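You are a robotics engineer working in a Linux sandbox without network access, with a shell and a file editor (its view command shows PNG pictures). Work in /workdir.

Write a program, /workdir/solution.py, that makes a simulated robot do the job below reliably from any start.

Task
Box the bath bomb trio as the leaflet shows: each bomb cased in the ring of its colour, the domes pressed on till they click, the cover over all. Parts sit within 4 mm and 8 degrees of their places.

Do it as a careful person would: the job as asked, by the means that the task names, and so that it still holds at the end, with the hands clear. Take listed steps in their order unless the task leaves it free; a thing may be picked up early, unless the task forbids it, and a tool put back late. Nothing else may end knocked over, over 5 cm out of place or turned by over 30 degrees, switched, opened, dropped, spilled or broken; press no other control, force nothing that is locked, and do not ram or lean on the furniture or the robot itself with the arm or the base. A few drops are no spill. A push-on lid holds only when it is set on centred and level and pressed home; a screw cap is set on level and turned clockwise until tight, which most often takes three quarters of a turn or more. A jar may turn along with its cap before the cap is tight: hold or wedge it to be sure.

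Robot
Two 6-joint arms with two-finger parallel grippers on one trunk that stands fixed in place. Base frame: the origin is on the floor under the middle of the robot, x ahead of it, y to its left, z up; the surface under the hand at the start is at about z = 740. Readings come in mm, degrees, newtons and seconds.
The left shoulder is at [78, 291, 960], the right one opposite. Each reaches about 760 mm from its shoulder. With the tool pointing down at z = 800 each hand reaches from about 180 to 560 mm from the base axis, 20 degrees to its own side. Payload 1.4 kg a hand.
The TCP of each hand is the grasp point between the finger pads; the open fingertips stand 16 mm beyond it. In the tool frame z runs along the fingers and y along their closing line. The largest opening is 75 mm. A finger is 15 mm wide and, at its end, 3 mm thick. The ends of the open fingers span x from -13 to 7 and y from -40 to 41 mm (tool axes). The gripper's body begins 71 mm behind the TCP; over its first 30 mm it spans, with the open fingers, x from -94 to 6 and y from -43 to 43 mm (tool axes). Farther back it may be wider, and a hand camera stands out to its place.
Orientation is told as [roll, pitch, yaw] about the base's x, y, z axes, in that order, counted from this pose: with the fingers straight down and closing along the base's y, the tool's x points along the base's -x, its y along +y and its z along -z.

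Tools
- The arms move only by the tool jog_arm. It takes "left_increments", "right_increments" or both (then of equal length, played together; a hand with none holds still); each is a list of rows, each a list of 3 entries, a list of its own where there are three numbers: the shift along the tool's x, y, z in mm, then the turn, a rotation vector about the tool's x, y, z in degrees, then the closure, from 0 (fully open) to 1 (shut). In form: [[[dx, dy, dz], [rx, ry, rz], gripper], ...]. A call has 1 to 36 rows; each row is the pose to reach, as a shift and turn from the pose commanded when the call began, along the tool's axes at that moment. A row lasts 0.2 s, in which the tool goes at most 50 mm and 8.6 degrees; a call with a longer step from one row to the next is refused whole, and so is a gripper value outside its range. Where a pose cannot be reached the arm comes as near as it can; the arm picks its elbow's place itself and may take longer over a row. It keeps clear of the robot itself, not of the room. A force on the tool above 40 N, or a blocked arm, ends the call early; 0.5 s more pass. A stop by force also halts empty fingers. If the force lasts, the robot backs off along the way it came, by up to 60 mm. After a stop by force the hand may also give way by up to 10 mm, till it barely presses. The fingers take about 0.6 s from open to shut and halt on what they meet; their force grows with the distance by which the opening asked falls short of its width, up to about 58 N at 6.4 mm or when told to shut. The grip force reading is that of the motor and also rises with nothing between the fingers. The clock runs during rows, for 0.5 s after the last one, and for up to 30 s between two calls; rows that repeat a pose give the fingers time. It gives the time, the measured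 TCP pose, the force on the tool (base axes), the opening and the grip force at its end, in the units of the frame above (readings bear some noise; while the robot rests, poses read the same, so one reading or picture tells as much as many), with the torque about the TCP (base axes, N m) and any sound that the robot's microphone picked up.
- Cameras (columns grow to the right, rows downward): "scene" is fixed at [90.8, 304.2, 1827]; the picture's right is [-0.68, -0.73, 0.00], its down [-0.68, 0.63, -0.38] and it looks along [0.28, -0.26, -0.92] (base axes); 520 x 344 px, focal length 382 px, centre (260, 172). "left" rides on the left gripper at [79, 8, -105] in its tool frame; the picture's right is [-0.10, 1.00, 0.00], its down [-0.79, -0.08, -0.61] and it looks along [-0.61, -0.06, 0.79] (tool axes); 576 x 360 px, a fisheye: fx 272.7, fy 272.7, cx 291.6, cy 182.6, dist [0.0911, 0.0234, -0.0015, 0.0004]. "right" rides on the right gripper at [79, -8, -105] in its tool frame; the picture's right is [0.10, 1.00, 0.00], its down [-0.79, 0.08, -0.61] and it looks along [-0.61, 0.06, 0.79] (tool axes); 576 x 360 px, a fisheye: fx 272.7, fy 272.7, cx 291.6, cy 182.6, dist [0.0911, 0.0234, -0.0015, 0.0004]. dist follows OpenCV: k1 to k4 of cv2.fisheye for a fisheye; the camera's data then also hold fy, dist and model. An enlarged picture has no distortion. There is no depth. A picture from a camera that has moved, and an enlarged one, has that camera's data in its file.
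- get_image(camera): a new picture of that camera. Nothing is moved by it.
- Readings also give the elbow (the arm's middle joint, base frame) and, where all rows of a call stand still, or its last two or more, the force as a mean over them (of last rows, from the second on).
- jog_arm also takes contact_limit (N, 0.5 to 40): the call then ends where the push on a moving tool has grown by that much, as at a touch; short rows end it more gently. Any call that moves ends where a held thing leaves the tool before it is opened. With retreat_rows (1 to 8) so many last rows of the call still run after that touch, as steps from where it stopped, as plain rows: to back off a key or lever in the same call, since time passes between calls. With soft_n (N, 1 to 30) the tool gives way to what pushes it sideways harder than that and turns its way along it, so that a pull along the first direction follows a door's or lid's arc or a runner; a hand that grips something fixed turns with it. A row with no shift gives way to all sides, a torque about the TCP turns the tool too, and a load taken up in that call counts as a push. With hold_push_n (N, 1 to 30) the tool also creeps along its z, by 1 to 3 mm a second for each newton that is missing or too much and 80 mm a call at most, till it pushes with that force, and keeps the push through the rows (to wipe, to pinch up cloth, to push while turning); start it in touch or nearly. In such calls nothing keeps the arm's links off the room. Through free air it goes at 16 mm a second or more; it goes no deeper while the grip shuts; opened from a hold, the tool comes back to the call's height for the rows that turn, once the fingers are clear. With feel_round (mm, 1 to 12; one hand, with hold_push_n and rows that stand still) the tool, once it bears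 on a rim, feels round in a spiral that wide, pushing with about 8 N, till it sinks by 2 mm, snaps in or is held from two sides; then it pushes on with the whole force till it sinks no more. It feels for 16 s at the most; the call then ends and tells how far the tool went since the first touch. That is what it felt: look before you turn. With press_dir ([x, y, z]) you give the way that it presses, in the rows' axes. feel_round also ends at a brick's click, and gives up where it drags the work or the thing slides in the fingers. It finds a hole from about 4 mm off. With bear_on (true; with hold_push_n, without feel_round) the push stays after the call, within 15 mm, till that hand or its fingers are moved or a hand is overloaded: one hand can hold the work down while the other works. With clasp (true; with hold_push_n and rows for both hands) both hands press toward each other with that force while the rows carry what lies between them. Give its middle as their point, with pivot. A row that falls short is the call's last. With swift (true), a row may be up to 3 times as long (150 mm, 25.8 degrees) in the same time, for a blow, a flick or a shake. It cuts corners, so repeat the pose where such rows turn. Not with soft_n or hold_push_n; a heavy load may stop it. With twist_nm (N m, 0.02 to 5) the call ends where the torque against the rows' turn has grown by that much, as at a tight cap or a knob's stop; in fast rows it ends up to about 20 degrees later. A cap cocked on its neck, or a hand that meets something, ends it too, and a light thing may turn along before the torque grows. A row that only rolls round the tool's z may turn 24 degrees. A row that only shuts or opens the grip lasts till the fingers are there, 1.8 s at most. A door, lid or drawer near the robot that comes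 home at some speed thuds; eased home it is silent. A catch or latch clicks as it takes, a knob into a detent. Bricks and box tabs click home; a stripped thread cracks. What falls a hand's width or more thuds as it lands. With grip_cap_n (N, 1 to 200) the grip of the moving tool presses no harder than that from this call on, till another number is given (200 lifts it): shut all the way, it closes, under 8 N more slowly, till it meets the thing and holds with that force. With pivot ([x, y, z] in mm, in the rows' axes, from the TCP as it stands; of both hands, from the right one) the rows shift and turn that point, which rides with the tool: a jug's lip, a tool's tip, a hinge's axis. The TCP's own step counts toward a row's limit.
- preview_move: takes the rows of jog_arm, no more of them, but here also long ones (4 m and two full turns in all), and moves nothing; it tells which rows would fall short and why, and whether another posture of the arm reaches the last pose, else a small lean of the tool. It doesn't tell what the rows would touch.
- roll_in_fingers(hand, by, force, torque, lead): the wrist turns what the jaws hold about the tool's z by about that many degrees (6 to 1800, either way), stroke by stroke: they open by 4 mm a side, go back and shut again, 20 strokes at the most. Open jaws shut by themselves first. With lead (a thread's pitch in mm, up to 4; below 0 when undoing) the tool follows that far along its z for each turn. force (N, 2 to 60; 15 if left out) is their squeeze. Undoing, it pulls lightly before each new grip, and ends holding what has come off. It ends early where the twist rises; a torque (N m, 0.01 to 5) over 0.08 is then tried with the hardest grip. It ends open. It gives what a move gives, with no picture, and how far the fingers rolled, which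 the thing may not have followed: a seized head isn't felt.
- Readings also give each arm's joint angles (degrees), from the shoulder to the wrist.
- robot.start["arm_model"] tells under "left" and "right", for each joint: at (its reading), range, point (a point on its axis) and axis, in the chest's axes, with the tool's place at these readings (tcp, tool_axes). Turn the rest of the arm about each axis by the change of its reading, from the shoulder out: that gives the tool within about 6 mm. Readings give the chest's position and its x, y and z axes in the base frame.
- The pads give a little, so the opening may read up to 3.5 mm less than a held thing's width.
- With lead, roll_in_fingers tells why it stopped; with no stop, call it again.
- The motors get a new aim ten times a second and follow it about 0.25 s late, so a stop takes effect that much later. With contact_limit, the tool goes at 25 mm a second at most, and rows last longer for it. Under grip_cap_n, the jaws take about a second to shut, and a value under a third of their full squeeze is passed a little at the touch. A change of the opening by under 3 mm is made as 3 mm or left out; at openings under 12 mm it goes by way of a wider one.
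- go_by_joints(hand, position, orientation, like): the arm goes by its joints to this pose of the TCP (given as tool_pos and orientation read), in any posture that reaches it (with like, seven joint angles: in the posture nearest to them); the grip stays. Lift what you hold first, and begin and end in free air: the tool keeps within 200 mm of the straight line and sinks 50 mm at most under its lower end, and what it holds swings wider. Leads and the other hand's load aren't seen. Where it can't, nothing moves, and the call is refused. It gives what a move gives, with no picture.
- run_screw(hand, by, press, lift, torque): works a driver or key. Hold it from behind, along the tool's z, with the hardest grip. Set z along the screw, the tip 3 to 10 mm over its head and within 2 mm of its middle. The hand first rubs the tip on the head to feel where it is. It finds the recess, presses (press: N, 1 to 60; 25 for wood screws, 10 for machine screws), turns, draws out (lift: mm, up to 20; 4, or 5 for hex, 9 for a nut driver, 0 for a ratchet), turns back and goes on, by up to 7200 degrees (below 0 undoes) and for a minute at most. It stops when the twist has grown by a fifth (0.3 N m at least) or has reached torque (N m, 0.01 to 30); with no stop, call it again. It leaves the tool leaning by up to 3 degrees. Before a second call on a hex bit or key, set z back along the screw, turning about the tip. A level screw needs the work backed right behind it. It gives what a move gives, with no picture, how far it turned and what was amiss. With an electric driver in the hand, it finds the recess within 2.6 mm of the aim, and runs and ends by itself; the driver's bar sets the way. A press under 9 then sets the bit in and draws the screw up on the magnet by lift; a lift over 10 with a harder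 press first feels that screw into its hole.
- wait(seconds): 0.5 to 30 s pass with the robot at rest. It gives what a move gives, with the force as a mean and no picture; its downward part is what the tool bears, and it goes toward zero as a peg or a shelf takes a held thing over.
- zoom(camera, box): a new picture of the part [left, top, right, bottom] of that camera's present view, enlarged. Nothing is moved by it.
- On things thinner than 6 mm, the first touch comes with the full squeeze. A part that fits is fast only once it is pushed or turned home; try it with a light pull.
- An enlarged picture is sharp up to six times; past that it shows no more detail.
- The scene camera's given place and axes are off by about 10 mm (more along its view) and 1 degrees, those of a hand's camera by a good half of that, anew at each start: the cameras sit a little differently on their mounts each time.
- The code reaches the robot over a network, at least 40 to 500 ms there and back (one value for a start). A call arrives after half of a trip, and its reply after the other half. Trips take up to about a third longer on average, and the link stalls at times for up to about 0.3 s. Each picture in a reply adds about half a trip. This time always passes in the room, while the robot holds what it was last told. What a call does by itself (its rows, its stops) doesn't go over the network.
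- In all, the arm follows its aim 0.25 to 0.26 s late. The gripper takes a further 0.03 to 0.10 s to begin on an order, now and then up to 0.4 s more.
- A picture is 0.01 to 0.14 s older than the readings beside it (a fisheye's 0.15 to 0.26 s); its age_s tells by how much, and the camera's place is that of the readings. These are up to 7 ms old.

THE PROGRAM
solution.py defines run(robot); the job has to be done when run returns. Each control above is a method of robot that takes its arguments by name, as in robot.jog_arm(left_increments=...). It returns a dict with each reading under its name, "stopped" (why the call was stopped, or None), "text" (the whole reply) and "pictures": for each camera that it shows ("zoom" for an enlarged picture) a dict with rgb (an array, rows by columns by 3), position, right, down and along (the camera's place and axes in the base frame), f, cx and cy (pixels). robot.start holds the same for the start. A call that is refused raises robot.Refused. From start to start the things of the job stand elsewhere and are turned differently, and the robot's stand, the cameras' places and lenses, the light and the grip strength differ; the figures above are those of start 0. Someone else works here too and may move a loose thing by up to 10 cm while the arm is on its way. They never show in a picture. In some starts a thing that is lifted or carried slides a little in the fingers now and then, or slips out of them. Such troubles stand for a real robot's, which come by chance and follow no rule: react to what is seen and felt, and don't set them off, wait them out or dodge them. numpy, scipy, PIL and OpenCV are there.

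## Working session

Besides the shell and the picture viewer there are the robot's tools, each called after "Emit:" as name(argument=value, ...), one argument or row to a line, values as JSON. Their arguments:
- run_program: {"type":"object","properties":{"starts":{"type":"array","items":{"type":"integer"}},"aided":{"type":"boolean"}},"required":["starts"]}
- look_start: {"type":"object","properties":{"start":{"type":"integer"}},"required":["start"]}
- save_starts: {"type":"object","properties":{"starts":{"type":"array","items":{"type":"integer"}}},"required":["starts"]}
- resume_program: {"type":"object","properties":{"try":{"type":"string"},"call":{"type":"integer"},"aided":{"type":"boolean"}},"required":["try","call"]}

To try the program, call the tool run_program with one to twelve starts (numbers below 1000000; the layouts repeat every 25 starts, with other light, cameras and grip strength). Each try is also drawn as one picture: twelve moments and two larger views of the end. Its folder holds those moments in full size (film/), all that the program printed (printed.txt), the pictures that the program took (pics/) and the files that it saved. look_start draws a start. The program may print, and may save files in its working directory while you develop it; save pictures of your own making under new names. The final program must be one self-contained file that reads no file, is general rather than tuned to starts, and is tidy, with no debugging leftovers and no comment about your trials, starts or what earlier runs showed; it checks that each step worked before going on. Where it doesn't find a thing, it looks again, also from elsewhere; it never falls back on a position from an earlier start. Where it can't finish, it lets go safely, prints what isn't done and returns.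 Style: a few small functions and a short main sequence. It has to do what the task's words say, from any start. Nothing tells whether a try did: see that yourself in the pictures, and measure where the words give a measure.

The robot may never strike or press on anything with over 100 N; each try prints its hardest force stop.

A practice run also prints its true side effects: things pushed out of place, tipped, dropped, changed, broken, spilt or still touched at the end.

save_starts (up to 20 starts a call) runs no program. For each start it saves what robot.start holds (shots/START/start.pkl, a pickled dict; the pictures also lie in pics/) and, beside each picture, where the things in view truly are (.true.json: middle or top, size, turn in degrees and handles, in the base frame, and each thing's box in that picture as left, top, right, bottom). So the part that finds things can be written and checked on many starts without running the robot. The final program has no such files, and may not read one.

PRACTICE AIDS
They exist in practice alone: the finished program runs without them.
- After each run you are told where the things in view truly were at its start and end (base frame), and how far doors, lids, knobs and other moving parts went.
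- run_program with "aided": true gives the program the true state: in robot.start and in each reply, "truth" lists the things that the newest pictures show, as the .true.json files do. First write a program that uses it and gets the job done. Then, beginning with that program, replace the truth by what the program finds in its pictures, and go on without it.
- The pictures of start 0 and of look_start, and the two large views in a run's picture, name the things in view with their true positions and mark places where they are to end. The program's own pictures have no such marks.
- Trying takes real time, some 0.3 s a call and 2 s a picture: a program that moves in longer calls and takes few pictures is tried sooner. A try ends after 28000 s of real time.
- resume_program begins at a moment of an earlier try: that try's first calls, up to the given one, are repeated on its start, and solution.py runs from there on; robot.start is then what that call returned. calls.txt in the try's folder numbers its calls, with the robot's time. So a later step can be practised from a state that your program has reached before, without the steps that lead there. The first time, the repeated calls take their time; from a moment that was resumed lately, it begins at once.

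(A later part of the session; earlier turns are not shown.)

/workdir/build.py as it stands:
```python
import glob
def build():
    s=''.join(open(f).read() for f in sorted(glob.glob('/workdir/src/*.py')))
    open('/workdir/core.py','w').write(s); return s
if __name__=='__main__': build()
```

```bash
cd /workdir && python3 build.py && wc -l core.py && ls && cat dev_solution.py
```

```text
1313 core.py
__pycache__
an1.py
build.py
cam.py
col.py
core.py
cups.pkl
dbg.py
dev.py
dev_solution.py
diag.py
dropper.py
e1.py
e2.py
ed.py
exp.py
expk.py
fing.py
fitk.py
fitk2.py
fitk3.py
geo1.py
kin.py
lab.py
marg.py
montage.py
mv.py
mv2.py
o1.txt
o2.txt
o3.txt
off.py
old
p1.txt
p2.txt
pics
plan_all.py
plot.py
pnp.py
pnp2.py
probe.py
rec.py
runs
sh.py
shots
show_starts.py
solution.py
spy.py
src
start0
summ.py
t1.py
t10.py
t11.py
t12.py
t13.py
t14.py
t15.py
t16.py
t17.py
t18.py
t19.py
t2.py
t20.py
t21.py
t22.py
t23.py
t24.py
t25.py
t26.py
t27.py
t28.py
t29.py
t3.py
t30.py
t31.py
t32.py
t33.py
t34.py
t35.py
t4.py
t40.py
t41.py
t42.py
t43.py
t44.py
t45.py
t46.py
t47.py
t48.py
t5.py
t50.py
t51.py
t52.py
t53.py
t54.py
t6.py
t7.py
t8.py
t9.py
truecam009.pkl
truths.py
v
import sys; sys.path.insert(0,'/workdir')
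from spy import run
```

```bash
cd /workdir && sed -n 1,420p core.py
```

```text
"""Box the bath bomb trio: cups into the rings, bombs by colour, domes pressed on, cover over all.

Lengths are in mm and angles in degrees. A pose is a 4 x 4 matrix. The arms' readings are
corrected by sightings of the tray, and every grasp and placement is steered by the hand's camera.
"""
from collections import Counter
from contextlib import suppress
from dataclasses import dataclass
from itertools import product

import cv2
import numpy as np
from scipy.ndimage import distance_transform_edt, map_coordinates, maximum_filter
from scipy.spatial import cKDTree
from scipy.spatial.transform import Rotation

SIDE = {"left": 1, "right": -1}
MAT, TRAY_TOP = 746.0, 764.0
RINGS = {"orange": -68.0, "purple": 0.0, "green": 68.0}
STEPS = [(name.format(ring), ring) for name in ("cup", "{} bomb", "dome") for ring in RINGS] + [("cover", "purple")]
TRIES = 8    # at each step


# ---------------------------------------------------------------- geometry

def pose(place=(0, 0, 0), turn=(0, 0, 0)):
    """The pose with this place and this rotation vector."""
    matrix = np.eye(4)
    matrix[:3, :3] = cv2.Rodrigues(np.radians(np.array(turn, float)))[0]
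    matrix[:3, 3] = place
    return matrix


def spin(axis, angle):
    return pose(turn=np.eye(3)["xyz".index(axis)] * angle)


def inverse(matrix):
    return np.linalg.inv(matrix)


def apply(matrix, points):
    return np.asarray(points, float) @ matrix[:3, :3].T + matrix[:3, 3]


def twist(matrix):
    """Place and rotation vector of a pose, as six numbers."""
    return np.r_[matrix[:3, 3], np.degrees(cv2.Rodrigues(matrix[:3, :3].copy())[0].ravel())]


def heading(vector):
    return np.degrees(np.arctan2(vector[1], vector[0]))


def norm(vectors):
    return np.linalg.norm(vectors, axis=-1)


def raised(place, height):
    return pose((0, 0, height)) @ place


def turned(place, yaw):
    """The pose turned about its own z axis, till its x axis points toward this heading."""
    return place @ spin("z", heading(spin("z", yaw)[:3, 0] @ place[:3, :3]))


def levelled(place, height):
    return pose((*place[:2, 3], height), (0, 0, heading(place[:, 0])))


def tilt(place):
    return np.degrees(np.arccos(min(place[2, 2], 1)))


def grid(*axes):
    return np.stack(np.meshgrid(*axes, indexing="ij"), -1)


def circle(radius, height=0.0, count=60):
    """Points and tangents of a level circle; a negative radius runs the other way round."""
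    angle = np.linspace(0, 2 * np.pi, count, endpoint=False)
    cos, sin = np.cos(angle), np.sin(angle)
    points = np.c_[abs(radius) * cos, abs(radius) * sin, np.full(count, height)]
    return np.stack([points, points + np.sign(radius) * np.c_[-sin, cos, 0 * cos]], 1)


def segment(start, end, pitch=2.0):
    """Points and tangents of a straight edge, short of its ends."""
    length = norm(np.subtract(end, start))
    along = np.subtract(end, start) / length
    points = start + along * np.arange(2, length - 1.9, pitch)[:, None]
    return np.stack([points, points + along], 1)


def slope_of(function, at, step=1e-3):
    base = function(at)
    return np.stack([(function(at + nudge) - base) / step for nudge in step * np.eye(len(at))], -1)


DOWN = spin("y", 180)
JOINT_LOW = np.array([-144, -84, 24, -84, 6, -114.0])
JOINT_HIGH = np.array([169, 114, 171, 84, 174, 114.0])


def forward(side, q):
    """The tool's pose, from the shoulder, at the joint angles q."""
    return (spin("z", -side * q[0]) @ pose((20, 0, 0), (0, q[1], 0)) @ pose((0, 0, 264), (0, q[2], 0))
            @ pose((-60, 0, 245), (0, q[3], 0)) @ pose((0, 0, 74.1), (-side * (q[4] - 90), 0, 0))
            @ spin("z", -side * q[5]) @ pose((44, 0, 166.2)))


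def backward(side, tool):
    """The joint angles for a pose from the shoulder, or None beyond the arm's length."""
    wrist = apply(tool, (-44, 0, -166.2))
    swing = heading(wrist)
    local = spin("z", -swing) @ tool
    pitch = np.arctan2(local[0, 2], local[2, 2]) % (2 * np.pi)
    yaw, roll = -np.arcsin(local[1, 2]), np.arctan2(local[1, 0], local[1, 1])
    out, up = norm(wrist[:2]) - 20 - 74.1 * np.sin(pitch), wrist[2] - 74.1 * np.cos(pitch)
    upper, fore = 264.0, np.hypot(60, 245)
    cosine = (out ** 2 + up ** 2 - upper ** 2 - fore ** 2) / (2 * upper * fore)
    if abs(cosine) > 1:
        return None
    bend = np.arccos(cosine)
    shoulder = np.arctan2(out, up) - np.arctan2(fore * np.sin(bend), upper + fore * cosine)
    elbow = bend + np.arctan2(60, 245)
    angles = np.degrees([shoulder, elbow, pitch - shoulder - elbow, -side * yaw, -side * roll])
    return np.r_[-side * swing, angles + (0, 0, 0, 90, 0)]


# ---------------------------------------------------------------- pictures

TABLE = grid(np.arange(130.0, 800, 2), np.arange(-700.0, 700, 2))    # the places that are searched
STEP = np.sign(np.arange(-7.0, 8))[None] * np.hanning(17)[1:-1] / 3.5


def camera_pose(picture):
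    left, _, right = np.linalg.svd(np.array([picture["right"], picture["down"], picture["along"]], float).T)
    matrix = pose(picture["position"])
    matrix[:3, :3] = left @ right
    return matrix


def sample(image, pixels):
    """The image between its pixels; not a number outside it."""
    return cv2.remap(image, pixels.clip(-9, 9999).astype(np.float32), None, cv2.INTER_LINEAR,
                     borderValue=(np.nan,) * 3)


class View:
    """A picture with the pose of the camera that took it."""

    def __init__(self, picture, camera):
        self.lens, self.camera = picture, camera
        self.image = cv2.GaussianBlur(picture["rgb"].astype(np.float32), (0, 0), 0.7) + 8

    @property
    def eye(self):
        return self.camera[:3, 3]

    def project(self, points):
        local = (np.asarray(points, float) - self.eye) @ self.camera[:3, :3]
        lens = self.lens
        if lens.get("model") == "fisheye":
            off_axis = norm(local[..., :2]) + 1e-9
            angle = np.arctan2(off_axis, local[..., 2])
            scale = angle * np.polyval([*lens["dist"][::-1], 1], angle ** 2) / off_axis
        else:
            scale = 1 / np.maximum(local[..., 2], 1.0)
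        return local[..., :2] * scale[..., None] * lens["f"] + (lens["cx"] - 0.5, lens["cy"] - 0.5)

    def hide(self, points):
        """Blank out what lies behind the convex body with these corners."""
        between = (points[:, None] + points[None]).reshape(-1, 3) / 2
        hull = cv2.convexHull(self.project(between).clip(-5000, 5000).astype(np.int32))
        cv2.fillConvexPoly(self.image, hull, (np.nan,) * 3)

    def from_above(self, height):
        """The logarithm of the picture as it would lie on a level plane over the table."""
        return np.log(sample(self.image, self.project(np.dstack([TABLE, np.full(TABLE.shape[:2], height)]))))

    def slide(self, point, height):
        """The point at this height that looks the same from here."""
        return self.eye + (point - self.eye) * (height - self.eye[2]) / (point[2] - self.eye[2])

    def across(self, curve):
        """A curve's pixels, a step of 1 mm to its left, and the steps that shifts along x, y and z make."""
        pixels = self.project(curve)
        tangent = pixels[:, 1] - pixels[:, 0]
        shifts = self.project(curve[:, :1] + np.eye(3)) - pixels[:, :1]
        scale = np.sqrt((shifts ** 2).sum((1, 2)) / 2) / (norm(tangent) + 1e-9)
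        return pixels[:, :1], (tangent[:, ::-1] * (1, -1) * scale[:, None])[:, None], shifts

    def likeness(self, curve, colours, offsets):
        """How well the curve lies on edges when it is shifted by each of these offsets."""
        pixels, left, shifts = self.across(curve)
        pixels = pixels + offsets @ shifts
        rise = np.log(sample(self.image, pixels + 1.1 * left) / sample(self.image, pixels - 1.1 * left))
        return np.nan_to_num(strength_of(rise, colours)).clip(0, 0.7).mean(0)

    def edges(self, curve, colours, reach):
        """Look across a curve for the step whose colour is stronger on its left.

        Gives each point's way to the step in mm, the step's strength, and how a shift of the
        point shortens that way."""
        pixels, left, shifts = self.across(curve)
        pitch = max(0.1, 0.3 / np.median(norm(left)))
        steps = np.arange(-int(reach / pitch) - 8, int(reach / pitch) + 9) * pitch
        profile = sample(self.image, pixels + left * steps[:, None])
        light = np.nan_to_num(profile, nan=100).mean((1, 2), keepdims=True)
        hue_only = abs(colours.sum(1))[:, None, None] < 1e-6
        rise = cv2.filter2D(np.where(hue_only, np.log(profile), profile / light), -1, STEP)[:, 7:-7]
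        rise = strength_of(rise, colours)
        seen = np.isfinite(rise[:, rise.shape[1] // 2])
        rise = np.nan_to_num(rise)
        best = (rise * (1 - 0.4 * (steps[7:-7] / reach) ** 2)).argmax(1).clip(1, rise.shape[1] - 2)
        before, peak, after = (rise[np.arange(len(best)), best + k] for k in (-1, 0, 1))
        fraction = ((before - after) / np.minimum(2 * (before + after - 2 * peak), -1e-6)).clip(-1, 1)
        return (steps[7 + best] + fraction * pitch, np.where(seen, peak, np.nan),
                (shifts * left).sum(2) / (norm(left) ** 2 + 1e-9))


def strength_of(rise, colours):
    return (rise * colours[:, None, :3]).sum(2) + norm(rise) * colours[:, 3:]


def traced(view, outline, place):
    """The curve of a thing's outline as the view would show it, and the colour of each point's edge."""
    parts = outline(apply(inverse(place), view.eye))
    return (apply(place, np.concatenate([points for points, _ in parts])),
            np.concatenate([np.tile(colour, (len(points), 1)) for points, colour in parts]))


def fit(view, outline, start, freedom, reaches):
    """Move an outline onto the view's edges; gives the share of it that lies on an edge, and its pose."""
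    place = start
    stiffness = np.diag(1 / np.square(freedom))
    for reach in reaches:
        curve, colours = traced(view, outline, place)
        if len(curve) < 10:
            return 0.0, start
        way, strength, pull = view.edges(curve, colours, reach)
        design = np.c_[pull, np.radians(np.cross(curve[:, 0] - place[:3, 3], pull))]
        so_far = np.r_[place[:3, 3] - start[:3, 3], twist(place @ inverse(start))[3:]]
        step = np.zeros(6)
        for slack in reach * np.array([1, 0.6, 0.4, 0.25, 0.2, 0.2]):
            weight = np.nan_to_num(strength).clip(0, 1) / (1 + ((way - design @ step) / slack) ** 2) ** 2 / slack ** 2
            step = np.linalg.solve(design.T * weight @ design + stiffness,
                                   design.T * weight @ way - stiffness @ so_far)
        place = pose(place[:3, 3] + step[:3], step[3:]) @ pose(-place[:3, 3]) @ place
    seen = np.isfinite(strength)
    good = (strength[seen] > 0.4) & (abs(way - design @ step)[seen] < 0.45)
    return good.sum() / max(seen.sum(), 50), place


def best_of(fits):
    return max(fits, key=lambda found: found[0])


def locate(view, outline, guess, freedom, spread):
    """The best fit of an outline from the likeliest places within so many mm of a guess."""
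    sight = guess[:3, 3] - view.eye
    axes = np.linalg.svd(sight[None])[2]
    aside = np.arange(-spread, spread + 0.1, 1.5)
    depths = 0.035 * norm(sight) * np.arange(-9, 10)
    offsets = grid(depths[abs(depths) <= spread], aside, aside).reshape(-1, 3) @ axes
    curve, colours = traced(view, outline, guess)
    if len(curve) < 10:
        return 0.0, guess
    likeness = view.likeness(curve[::3], colours[::3], offsets)
    fits = [fit(view, outline, guess, freedom, (4, 2.5, 1.5, 1, 1))]
    while len(fits) < 5 and max(score for score, _ in fits) < 0.9:
        offset = offsets[likeness.argmax()]
        likeness[norm(offsets - offset) < 3] = 0
        fits.append(fit(view, outline, pose(offset) @ guess, freedom, (2 + len(fits) % 2 * 4, 4, 2.5, 1.5, 1, 1)))
    return best_of(fits)

# ---------------------------------------------------------------- the things

# What marks an edge: the weights of a step in red, green and blue, and of a step of any kind.
BRIGHT = np.array([0.7, 0.7, 0.7, 0])
ANY = np.array([0, 0, 0, 2.5])
GOLD = np.array([1.5, 1.5, -3, 0])
RIBBON = np.array([2.4, -0.7, -1.7, 0])
HUES = {"orange": np.array([2.5, -1, -1.5, 0]), "purple": np.array([1.5, -3, 1.5, 0]),
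        "green": np.array([-0.5, 2.5, -2, 0])}
# The logarithms of red over green and of green over blue.
TINTS = {"orange": (0.43, 0.75), "purple": (0.32, -0.36), "green": (-0.19, 0.6), "orange bomb": (0.54, 1.05),
         "purple bomb": (0.35, -0.45), "green bomb": (-0.2, 0.7), "ribbon": (0.85, 1.1), "mat": (-0.27, 0.05)}


def facing(curve, eye, limit):
    """The part of a level circle on the eye's side; with the eye mirrored, the far part."""
    return curve[curve[:, 0, :2] @ eye[:2] > limit * norm(curve[0, 0, :2]) * norm(eye[:2])]


def tray_outline(eye, bright=BRIGHT):
    parts = [(circle(radius) + (offset, 0, 0), bright) for offset in RINGS.values() for radius in (32.15, -24.75)]
    for turn, out, half in ((0, 104, 36), (90, 36, 104), (180, 104, 36), (270, 36, 104)):
        beyond = apply(spin("z", -turn), eye)[0] - out
        ledge, depth = (5, -18) if beyond > 5 else (5, -12) if -beyond < eye[2] * 5 / 12 else (0, 0)
        edge = segment((out + ledge, -half, depth), (out + ledge, half, depth), 4)
        parts.append((apply(spin("z", turn), edge), -1.5 * bright))
    return parts


def ring_outline(_):
    return [(circle(32.15, count=120), BRIGHT)]


def veiled_tray_outline(eye):
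    """The tray's outline through the cover, which dims its edges."""
    return tray_outline(eye, 2.5 * BRIGHT)


def lathed(*profile, count=20):
    return np.concatenate([circle(radius, height, count)[:, 0] for radius, height in profile])


def contour(points, eye):
    """Points and tangents of the edge of a convex body, as an eye sees it."""
    local = (points - eye) @ np.linalg.svd(eye[None])[2].T
    order = cv2.convexHull(np.float32(1000 * local[:, 1:] / local[:, :1]), returnPoints=False).ravel()
    corners = points[np.r_[order, order[0]]]
    way = np.r_[0, norm(np.diff(corners, axis=0)).cumsum()]
    steps = np.arange(0, way[-1], 1.5)[:, None] + (0, 0.3)
    return np.stack([np.interp(steps, way, axis) for axis in corners.T], -1)


BOWL = lathed((26.5, -1), (26.5, -10.2), (22.4, -20.3), (14.2, -28), count=120)


def cup_outline(eye):
    flanks = contour(BOWL, eye)
    return [(facing(circle(25.7, 0, 90), -eye, 0.3), ANY), (circle(-23.4, 0, 90), BRIGHT + ANY / 2),
            (facing(circle(25.7, 0, 45), eye, 0.3), ANY * 1.5), (flanks[flanks[:, 0, 2] < -3], ANY)]


def silhouette(radius, eye):
    """The edge of a ball round the origin, as an eye sees it."""
    share = radius / norm(eye)
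    toward = spin("z", heading(eye)) @ spin("y", np.degrees(np.arccos(eye[2] / norm(eye))))
    return apply(toward, circle(radius * np.sqrt(1 - share ** 2), radius * share, 90))


def dome_outline(eye):
    top = silhouette(29.6, eye - (0, 0, 4.5))
    return [(facing(circle(29.8, 0.7, 120), eye, 0.2), GOLD + 0.8 * ANY),
            (facing(circle(-29.6, 5.6, 120), eye, 0.2), GOLD), (facing(circle(29.7, 6, 60), -eye, 0.2), GOLD * 2),
            (top[top[:, 0, 2] > 2] + (0, 0, 4.5), ANY * 1.5)]


def bomb_outline(colour):
    return lambda eye: [(silhouette(22.45, eye), HUES[colour])]


def cover_outline(eye):
    edges = []
    for turn, end, first in ((0, 107.8, 45), (180, 107.8, 45), (90, 40, 18), (270, 40, 18)):
        corners = [(first, -7.85, 62), (end, -7.85, 62), (end, 7.85, 62), (first, 7.85, 62)]
        if apply(spin("z", -turn), eye)[0] > end + 15:
            corners[2:2] = [(end, -7.85, -1.2), (end, 7.85, -1.2)]
        edges += [apply(spin("z", turn), segment(*ends)) for ends in zip(corners, corners[1:])]
    return [(edge, RIBBON) for edge in edges]


def block(length, width, low, high):
    axes = [np.linspace(a, b, int((b - a) / 9) + 2) for a, b in ((-length, length), (-width, width), (low, high))]
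    return grid(*axes).reshape(-1, 3)


@dataclass
class Kind:
    """What the things of one kind look like and how they are handled. Heights are those of the origin."""
    outline: object
    body: np.ndarray    # points that fill out its shape
    freedom: tuple      # how far a fit may shift and turn it
    rest: float         # over the mat, when it stands there
    seat: float         # over the tray's top, when it is in its place
    stops: tuple        # over its seat, where the hand looks on the way down
    entry: float        # over its seat, where it first meets what holds it
    release: float      # over its seat, where the fingers open
    pinch: float        # the grip's height over the origin
    widths: dict        # the opening that it fills, by the turn of the grip
    squash: float = 1   # the share of its width that is left where the grip dents it


ROUND, BALL, BOX = (10, 10, 10, 6, 6, 0.1), (10, 10, 10, 0.01, 0.01, 0.01), (12, 12, 12, 4, 4, 5)
TRAY_BODY = block(109, 41, -18, 0)
COVER_RIMS = [apply(spin("z", turn), grid((out - 3, out + 1), (-half, half), (z - 1.5, z + 1.5)).reshape(-1, 3))
              for turn, out, half in ((0, 108, 40), (90, 40, 108), (180, 108, 40), (270, 40, 108)) for z in (0, 62)]
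BOMB_BODY = lathed((8, -22), (19, -14), (23.5, 0), (21, 10), (15, 18), (6, 23))
KINDS = {
    "cup": Kind(cup_outline, lathed((14, -28), (25, -16), (28, -8), (28, 1)), ROUND,
                28, 16, (50, 20, 7), 3, 1, -4, {0: 52}, 0.962),
    "dome": Kind(dome_outline, lathed((31, -1), (31, 8), (27, 18), (20, 27), (8, 34)), ROUND,
                 0, 11, (50, 22, 9), 5, 1, 9.5, {0: 57}, 0.952),
    "cover": Kind(cover_outline, np.r_[block(108, 40, 0, 62), block(36, 10, 62, 84)], BOX,
                  0, -12, (75, 60, 30, 16), 12, -3, 72, {0: 20, 90: 71}),
    **{f"{colour} bomb": Kind(bomb_outline(colour), BOMB_BODY, BALL, 22.5, 14, (45, 16), 12.5, 12.5, 1, {0: 44})
       for colour in RINGS},
}


def seat_of(name, ring):
    """Where a thing belongs, in the tray's frame."""
    return pose((RINGS[ring], 0, KINDS[name].seat))


@dataclass(eq=False)
class Thing:
    name: str
    place: np.ndarray
    missed: int = 0    # looks in a row that didn't show it

    @property
    def kind(self):
        return KINDS[self.name]
```

```bash
cd /workdir && sed -n 420,860p core.py
```

```text
    @property
    def body(self):
        return apply(self.place, self.kind.body)


# ---------------------------------------------------------------- finding things from above

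NEAR = grid(np.arange(-120, 121, 2), np.arange(-120, 121, 2)) @ (1, 1j)    # a filter's places, as complex numbers


def tint(above, name, spread=0.16):
    """How well each pixel has this tint, from 0 to 1."""
    red, green, blue = np.moveaxis(above, -1, 0)
    red_green, green_blue = TINTS[name]
    return np.exp(-((red - green - red_green) ** 2 + (green - blue - green_blue) ** 2 / 4) / (2 * spread ** 2))


def mean_over(image, weights):
    """The weighted mean round each pixel; what isn't seen counts as nothing."""
    return cv2.filter2D(np.nan_to_num(image), -1, weights / abs(weights).sum(), borderType=cv2.BORDER_CONSTANT)


def band(inner, outer):
    return (abs(NEAR) >= inner) & (abs(NEAR) <= outer)


def peaks(scores, least):
    """The cells that score best in their neighbourhood, the best first."""
    cells = np.argwhere((scores == maximum_filter(scores, 25)) & (scores > least))
    return sorted(map(tuple, cells), key=lambda cell: -scores[cell])


def spot_tray(view):
    """The likeliest pose of three coloured rings in a row, or None."""
    above = view.from_above(TRAY_TOP)
    bright = (above.mean(2) - 4.1).clip(0, 0.4) / 0.4
    rings = {}
    for colour in RINGS:
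        coloured = tint(above, colour) * bright
        rings[colour] = np.max([mean_over(coloured, band(25 * size, 31 * size))
                                - mean_over(coloured, band(35 * size, 41 * size)) for size in (0.88, 1, 1.13)], 0)
    best, found = 0.0, None
    arms = np.concatenate([circle(radius / 2, count=120)[:, 0, :2] for radius in range(58, 80, 2)])
    for cell in peaks(rings["purple"], 0.05):
        scores = rings["purple"][cell] + sum(map_coordinates(rings[colour], (cell + way * arms).T, order=1)
                                             for colour, way in (("green", 1), ("orange", -1)))
        if scores.max() > best:
            best, arm = scores.max(), arms[scores.argmax()]
            sight = np.r_[TABLE[cell], TRAY_TOP] - view.eye
            found = pose(view.eye + sight * 34 / norm(arm), (0, 0, heading(arm)))
    return found


def spot_bombs(view):
    above = view.from_above(MAT + 22)
    for colour in RINGS:
        coloured = tint(above, f"{colour} bomb", 0.18)
        for cell in peaks(mean_over(coloured, band(0, 20)) - mean_over(coloured, band(36, 46)), 0.4)[:2]:
            yield [Thing(f"{colour} bomb", pose((*TABLE[cell], MAT + 22)))]


def spot_cases(view):
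    """Round things, each as a cup and as a dome."""
    above = view.from_above(MAT + 15)
    slopes = np.nan_to_num(cv2.Sobel(above, -1, 0, 1) + 1j * cv2.Sobel(above, -1, 1, 0)) / 8
    grain = (slopes ** 2).sum(2) / ((abs(slopes) ** 2).sum(2) + 0.03 ** 2)
    radial = band(22, 33) * np.exp(2j * np.angle(NEAR))
    for cell in peaks(mean_over(grain.real, radial.real) + mean_over(grain.imag, radial.imag), 0.6)[:12]:
        point = np.r_[TABLE[cell], MAT + 15]
        yield [Thing(name, pose(view.slide(point, MAT + KINDS[name].rest))) for name in ("cup", "dome")]


def spot_covers(view):
    """Crossed ribbons, each with its long way along either of them."""
    ribbon = tint(view.from_above(MAT + 62), "ribbon", 0.2)
    scores = []
    for yaw in range(0, 180, 5):
        local = NEAR * np.exp(-1j * np.radians(yaw))
        along, aside = abs(local.real), abs(local.imag)
        cross = (along < 108) & (aside < 8) | (along < 8) & (aside < 40)
        beside = (along > 14) & (along < 130) & (aside > 14) & (aside < 40) | (along > 114) & (aside < 14)
        scores.append(mean_over(ribbon, cross / cross.sum() - beside / beside.sum()) * 2)
    for cell in peaks(np.max(scores, 0), 0.3)[:2]:
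        yaw = 5 * np.argmax(scores, 0)[cell]
        yield [Thing("cover", pose((*TABLE[cell], MAT), (0, 0, yaw + turn))) for turn in (0, 90)]


# ---------------------------------------------------------------- the arms

SAG = np.array([0, -0.2, -0.2, 0, 0, 0])    # a joint's aim, less its angle, where nothing pulls at it
STIFFNESS = np.array([1.4, 1.4, 1.4, 0.175, 0.175, 0.175])    # of the joints, in N m a degree
PINCH = pose((1, 0, 10))                    # where the pads grip, in the tool's frame
TIPS = pose((5, 0, 16))                     # where the fingertips press
FINGER = np.array([[(x, y, z) for x in (7.5, back) for y in (-0.5, thick)]
                   for back, thick, z in ((-7.5, 3.5, 16.5), (-32, 7.5, -10), (-94, 27, -48))])
CAMERA = grid((67, 91), (-20, 20), (-117, -93)).reshape(-1, 3)
# These balls on the hand (middle, radius) stay out of the box that ends at TRUNK; the last is the camera's lens.
BALLS = np.array([(8, 42, -12, 15), (8, -42, -12, 15), (-54, 24, -118, 50), (-54, -24, -118, 50), (70, 0, -160, 15),
                  (79, 0, -105, 0)])
TRUNK = (160, 440, 900)


class Trouble(Exception):
    """A step didn't go as it should."""


def leaning(lean):
    """The tool's pose from its pinch, with the fingers leaning forward and closing sideways."""
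    return spin("y", 180 - lean) @ inverse(PINCH)


def finger_parts(opening):
    """The corners of the fingers' convex parts, in the tool's frame."""
    return [(FINGER[k:k + 2].reshape(-1, 3) + (0, opening / 2, 0)) * (1, side, 1) for side in (1, -1) for k in (0, 1)]


def hand_points(opening):
    fingers = [np.linspace(part[:4], part[4:], 6).reshape(-1, 3) for part in finger_parts(opening)]
    return np.concatenate([CAMERA, *fingers])


def friction(q):
    """How far each joint's aim must lead it before it moves; the shoulder's grows with its load."""
    upper, fore, hand = np.sin(np.radians(np.cumsum(q[1:4]) - (0, 14, 0)))
    return np.array([0.55, 0.55 + 0.97 * upper + 0.63 * fore + 0.22 * hand, 1.03, 1.28, 1.2, 0.88])


class Arm:
    """One arm: its corrected kinematics, its moves and its camera."""

    def __init__(self, robot, name):
        self.robot, self.name, self.side = robot, name, SIDE[name]
        self.shoulder = pose((60, 300 * self.side, 960))
        self.errors = np.zeros(12)    # of the arm's base (shift, turn) and of its six joints
        self.doubt = np.diag(np.square([30, 30, 20, 2.5, 2.5, 4, 0.1, 3, 3, 3, 3, 3.0]))
        self.drag = np.zeros((2, 6))    # each joint's friction beyond the usual, turning back and turning on
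        self.lens = robot.start["pictures"][name]
        self.closure, self.clicks, self.aim = 0.0, 0, None
        self.read(robot.start)
        self.mount = inverse(self.aim_for(self.q)) @ camera_pose(self.lens)

    def read(self, reply):
        self.reply, self.opening = reply, reply[self.name + "_opening"]
        told = pose(reply[self.name + "_tool_pos"])
        told[:3, :3] = Rotation.from_euler("xyz", reply[self.name + "_orientation"], degrees=True).as_matrix()
        self.q = backward(self.side, inverse(self.shoulder) @ told @ DOWN)

    def call(self, control, **arguments):
        try:
            reply = getattr(self.robot, control)(**arguments)
        except self.robot.Refused as refusal:
            raise Trouble(f"refused: {refusal}") from None
        self.clicks += "snap" in str(reply.get("heard"))
        return reply

    def aim_for(self, q):
        return self.shoulder @ forward(self.side, q)

    def tool_at(self, q, errors):
        return self.shoulder @ pose(errors[:3], errors[3:6]) @ forward(self.side, q + errors[6:])

    @property
    def tool(self):
        return self.tool_at(self.q, self.errors)

    @property
    def pinch(self):
        return (self.tool @ PINCH)[:3, 3]

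    def bearing(self, place):
        return heading(place[:3, 3] - self.shoulder[:3, 3])

    def joints_for(self, tool):
        """The joint readings at which the tool truly has this pose, or None out of reach."""
        q = backward(self.side, inverse(self.shoulder @ pose(self.errors[:3], self.errors[3:6])) @ tool)
        if q is None:
            return None
        q = q - self.errors[6:]
        return q if (q > JOINT_LOW).all() and (q < JOINT_HIGH).all() else None

    def strain(self, tool):
        """A cost that grows toward the arm's full stretch and toward the trunk, and is infinite there."""
        q = self.joints_for(tool)
        if q is None or not 34 < q[2] < 150:
            return np.inf
        room = (norm((abs(apply(self.aim_for(q), BALLS[:, :3])) - TRUNK).clip(0)) - BALLS[:, 3]).min()
        return (max(52 - q[2], 0) / 12) ** 2 + (max(40 - room, 0) / 12) ** 2 if room > 10 else np.inf

    def within_reach(self, tool):
        """The joint readings for a pose, with the fingers leaning as much farther out as it takes to get there."""
        radial = pose(tool[:3, 3], (0, 0, self.bearing(tool)))
        for lean in range(30):
            q = self.joints_for(radial @ spin("y", -lean) @ inverse(radial) @ tool)
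            if q is not None and q[2] > 30:
                return q
        raise Trouble(f"the {self.name} hand can't reach there")

    def calibrate(self, seen, known):
        """Correct the arm's errors by a thing of known pose that its camera has just seen."""
        held = inverse(self.tool) @ seen

        def miss(errors):
            return twist(inverse(known) @ self.tool_at(self.q, errors) @ held)

        self.doubt += np.diag(np.square([0.4, 0.4, 0.4, 0.03, 0.03, 0.03, 0, 0.03, 0.03, 0.05, 0.05, 0.05]))
        before = self.errors
        for _ in range(3):
            slope = slope_of(miss, self.errors)
            spread = slope @ self.doubt @ slope.T + np.diag(np.square([1, 1, 1, 0.5, 0.4, 0.3]))
            gain = self.doubt @ slope.T @ np.linalg.inv(spread)
            self.errors = before - gain @ (miss(self.errors) + slope @ (before - self.errors))
        self.doubt -= gain @ slope @ self.doubt
        return self.tool @ held

    def take_aim(self):
        """Give the robot a known aim, from which the rows of later calls count."""
        aim = self.aim_for(self.q + SAG)
        turn = Rotation.from_matrix((aim @ DOWN)[:3, :3]).as_euler("xyz", degrees=True)
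        self.read(self.call("go_by_joints", hand=self.name, position=aim[:3, 3].tolist(), orientation=turn.tolist(),
                            like=self.reply[self.name + "_joint angles"]))
        self.aim = aim

    def jog(self, steps, **options):
        rows = [[step[:3].tolist(), step[3:].tolist(), self.closure] for step in steps]
        self.read(self.call("jog_arm", **{self.name + "_increments": rows}, **options))
        if self.reply["stopped"]:
            self.aim = None
            raise Trouble(self.reply["stopped"])

    def play(self, aims):
        """Send joint aims, one a row, with more rows wherever a step would be too long."""
        if self.aim is None:
            self.take_aim()
        poses, last = [], self.aim
        for aim in map(self.aim_for, aims):
            step = twist(inverse(last) @ aim)
            count = int(max(norm(step[:3]) / 48, norm(step[3:]) / 8.2)) + 1
            poses += [last @ pose(*np.split(step * (k + 1) / count, 2)) for k in range(count)]
            last = aim
        for first in range(0, len(poses), 36):
            part = poses[first:first + 36]
            self.jog([twist(inverse(self.aim) @ aim) for aim in part])
            self.aim = part[-1]

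    def path(self, goal, speed):
        """Joint angles, one a row, along a straight way that bends round the shoulder."""
        start, end = (forward(self.side, q)[:3, 3] for q in (self.q, goal))
        nearest = min(norm(start[:2]), norm(end[:2]), 300)
        count = int(max(norm(end - start) / speed * 7.5, abs(goal - self.q).max() / 4.5)) + 1
        for share in 0.5 - 0.5 * np.cos(np.pi * np.arange(1, count + 1) / count):
            q, point = self.q + share * (goal - self.q), start + share * (end - start)
            point[:2] *= max(1, nearest / norm(point[:2]))
            tool = forward(self.side, q)
            tool = spin("z", heading(point) - heading(tool[:, 3])) @ tool
            tool[:3, 3] = point
            straight = backward(self.side, tool)
            yield q if straight is None else straight

    def follow(self, way):
        """Go through these joint angles, each joint's aim leading it by its friction, and come to rest."""
        way = np.array([self.q, *way])
        lead, aims = (way[-1] - self.q).clip(-0.1, 0.1) * 10, []
        for before, q in zip(way, way[1:]):
            lead = (lead + 10 * (q - before)).clip(-1, 1)
            aims.append(q + SAG + (friction(q) + np.where(lead < 0, *self.drag)) * lead)
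        rest = way[-1] + SAG
        self.play([aims[0] - way[1] + way[0], *aims, aims[-1], aims[-1], (aims[-1] + rest) / 2, rest])

    def move(self, tool, speed=180):
        goal = self.within_reach(tool)
        if abs(self.q - goal).max() > 0.3:
            self.follow(self.path(goal, speed))
        if abs(self.q - goal).max() > 2:
            self.aim = None
        if abs(self.q - goal).max() > 5:
            raise Trouble(f"the {self.name} arm fell short")

    def rise(self, height, speed=90):
        self.move(raised(self.tool, height), speed)

    def miss(self, q, held, goal):
        """How far a pose that rides with the tool is from its goal: along x, y and z, and in heading."""
        place = self.tool_at(q, self.errors) @ held
        return np.r_[place[:3, 3] - goal[:3, 3], twist(place @ inverse(goal))[5]]

    def nudge(self, step):
        """Turn joints by a little, and learn their friction from how far they went."""
        wanted = self.q + step
        self.follow([wanted])
        short = ((wanted - self.q) * np.sign(step)).clip(-0.4, 0.4)
        self.drag = (self.drag + 0.6 * short * np.array([step < 0, step > 0])).clip(-0.6, 0.6)

    def settle(self, held, goal, height=0.0, slack=0.7, turn=5.0):
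        """Bring what rides with the tool so high over its goal that the shoulder alone can lower it there.

        Joints stick and slip, so as few are moved as will do. Tells whether any had to."""
        self.aim = None
        for count in range(6):
            off, slope = self.miss(self.q, held, goal), slope_of(lambda q: self.miss(q, held, goal), self.q)
            off -= slope[:, 1] / slope[2, 1] * (height + np.clip(off[2] - height, -1.2, 1.2) * (height > 0))
            wrong = np.array([*[norm(off[:2]) > slack] * 2, abs(off[2]) > max(slack, 1.2), abs(off[3]) > turn])
            if not wrong.any():
                break
            axes = wrong | (True, True, False, False)
            joints = np.array([3, 4, 1, 5])[axes]
            step = np.zeros(6)
            step[joints] = -np.linalg.lstsq(slope[axes][:, joints], off[axes], rcond=None)[0].clip(-2, 2)
            self.nudge(step * (abs(step) > 0.1))
        return count > 0

    def sink(self, held, goal, depth):
        """Lower what rides with the tool to this depth under its goal, by the shoulder alone.

        Tells whether it got there."""
        slope = slope_of(lambda q: self.miss(q, held, goal), self.q)
        for extra in (1.5, 3.5, 5.5):
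            step = np.eye(6)[1] * (-depth - extra - self.miss(self.q, held, goal)[2]) / slope[2, 1]
            self.follow([self.q + step / 2, self.q + step])
            if self.miss(self.q, held, goal)[2] < 1.8 - depth:
                return True
        return False

    def grip(self, opening):
        self.closure = float(1 - min(opening, 75) / 75)
        self.jog([np.zeros(6)], grip_cap_n=15)

    def press(self, goal):
        """Push straight down with the fingertips, harder and harder till something clicks or they slip."""
        self.take_aim()
        q, clicks = self.q, self.clicks
        levers = slope_of(lambda q: self.miss(q, TIPS, goal), q)[2] * 0.0573    # in m
        for force in (6, 12, 17, 21, 25, 29):
            lead = -force * levers / STIFFNESS
            with suppress(Trouble):    # a firm push may count as a blocked arm
                self.play([q + SAG + lead + friction(q) * lead.clip(-1, 1)] * 3)
            if self.clicks > clicks or norm(self.miss(self.q, TIPS, goal)[:3]) > 6 + force / 3:
                break
        if self.aim is not None:
            self.play([q + SAG + lead / 2, q + SAG])

    def look(self, points=None):
        """A view from the hand, enlarged to these points, with the fingers blanked out."""
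        camera = self.tool @ self.mount
        if points is None:
            picture = self.call("get_image", camera=self.name)["pictures"][self.name]
        else:
            pixels = View(self.lens, camera).project(points).clip(0, (576, 360))
            half = np.clip(np.ptp(pixels, axis=0).max() / 2, 48, 180)
            middle = ((pixels.min(0) + pixels.max(0)) / 2).clip(half, (576 - half, 360 - half))
            box = np.r_[middle - half, middle + half].round().astype(int).tolist()
            picture = self.call("zoom", camera=self.name, box=box)["pictures"]["zoom"]
        view = View(picture, camera)
        for part in finger_parts(self.opening):
            view.hide(apply(self.tool, part))
        return view

    def find_mount(self, views):
        """Correct the camera's place on the hand by where it shows the open fingertips."""
        view = View(self.lens, self.mount)
        brightest = np.max([other.lens["rgb"].max(2) for other in views], 0).astype(np.float32)
        tips, seen = np.array([(7, -39, 16.0), (7, 39, 16.0)]), []
        for tip in tips:
            pixel = view.project(tip)
            along = pixel - view.project(tip + (0, np.sign(tip[1]) * 2, -20))
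            along /= norm(along)
            patch = pixel + grid(np.arange(-48, 30, 0.2), np.arange(-30, 30, 0.2)) @ (along, along[::-1] * (-1, 1))
            shade = sample(brightest, patch)
            dark, light = np.percentile(shade[:40], 10), np.median(shade[250:])
            finger = cv2.morphologyEx(np.uint8(shade < dark + min((light - dark) / 2, 30)), cv2.MORPH_OPEN,
                                      np.ones((15, 15)))
            labels = cv2.connectedComponents(finger)[1]
            rows, columns = np.nonzero(labels == np.bincount(labels[:30][finger[:30] > 0], minlength=1).argmax())
            seen.append(patch[rows.max(), round(columns[rows > rows.max() - 20].mean())])

        def shifted(change):
            return self.mount @ pose(change[:3], (0, 0, change[3]))

        def miss(change):
            view.camera = shifted(change)
            return (view.project(tips) - seen).ravel()

        change = np.zeros(4)
        for _ in range(4):
            change -= np.linalg.solve(slope_of(miss, change), miss(change))
        if norm(change[:3]) < 25 and abs(change[3]) < 3:
            self.mount = shifted(change)


# ---------------------------------------------------------------- what is where

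PARK = (250, 450, 1000, 0)    # x, y, z and lean of the left hand; the right one mirrors it
LOOKOUTS = [(260, 400, 990, -3), (420, 420, 990, 6), (400, 140, 990, 6), (260, 130, 990, -3), (500, 420, 980, 22),
            (340, 270, 980, 0), (330, 540, 960, 0), (480, 160, 970, 22), (240, 280, 970, -8)]


class Scene:
    """What the hands' cameras have found out about the tray and the things."""

    def __init__(self, robot):
        self.arms = [Arm(robot, name) for name in SIDE]
        self.tray = self.sighting = None    # where the tray stands, and how the last look showed it
        self.loose = []
        self.boxed = {}    # by name and ring, with their places in the tray's frame
        self.mat = np.zeros(TABLE.shape[:2])
        self.chance = np.random.default_rng(0)

    def open_steps(self):
        return [step for step in STEPS if step not in self.boxed]

    def in_tray(self, tray):
        return [Thing(thing.name, tray @ thing.place) for thing in self.boxed.values()]

    def things(self):
        return self.loose + self.in_tray(self.tray)

    def on_tray(self, place):
        return (abs((inverse(self.tray) @ place)[:2, 3]) < (109, 41)).all()

    def is_known(self, thing, view):
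        """Whether another thing of its shape is already noted where the view shows it."""
        sight = thing.place[:3, 3] - view.eye
        ways = [other.place[:3, 3] - thing.place[:3, 3] for other in self.things()
                if other is not thing and other.kind.body is thing.kind.body
                and tilt(inverse(other.place) @ thing.place) < 25]
        return any(norm(np.cross(way, sight / norm(sight))) < 20 and norm(way) < 60 for way in ways)

    def forget(self, thing):
        self.loose = [other for other in self.loose if other is not thing]

    def unbox(self, ring):
        """Count what is in a ring as loose again."""
        for step in [step for step in self.boxed if step[1] == ring]:
            self.loose.append(Thing(step[0], self.tray @ self.boxed.pop(step).place))

    def travel(self, arm, tool, load=None):
        """Go to a pose, high enough over the things on the way."""
        start = arm.tool
        points = np.concatenate([[(*start[:2, 3], TRAY_TOP)], *(thing.body for thing in self.things())])
        way = cKDTree(np.linspace(start[:2, 3], tool[:2, 3], 40))
        hang = 20 if load is None else start[2, 3] - load.body[:, 2].min()
```

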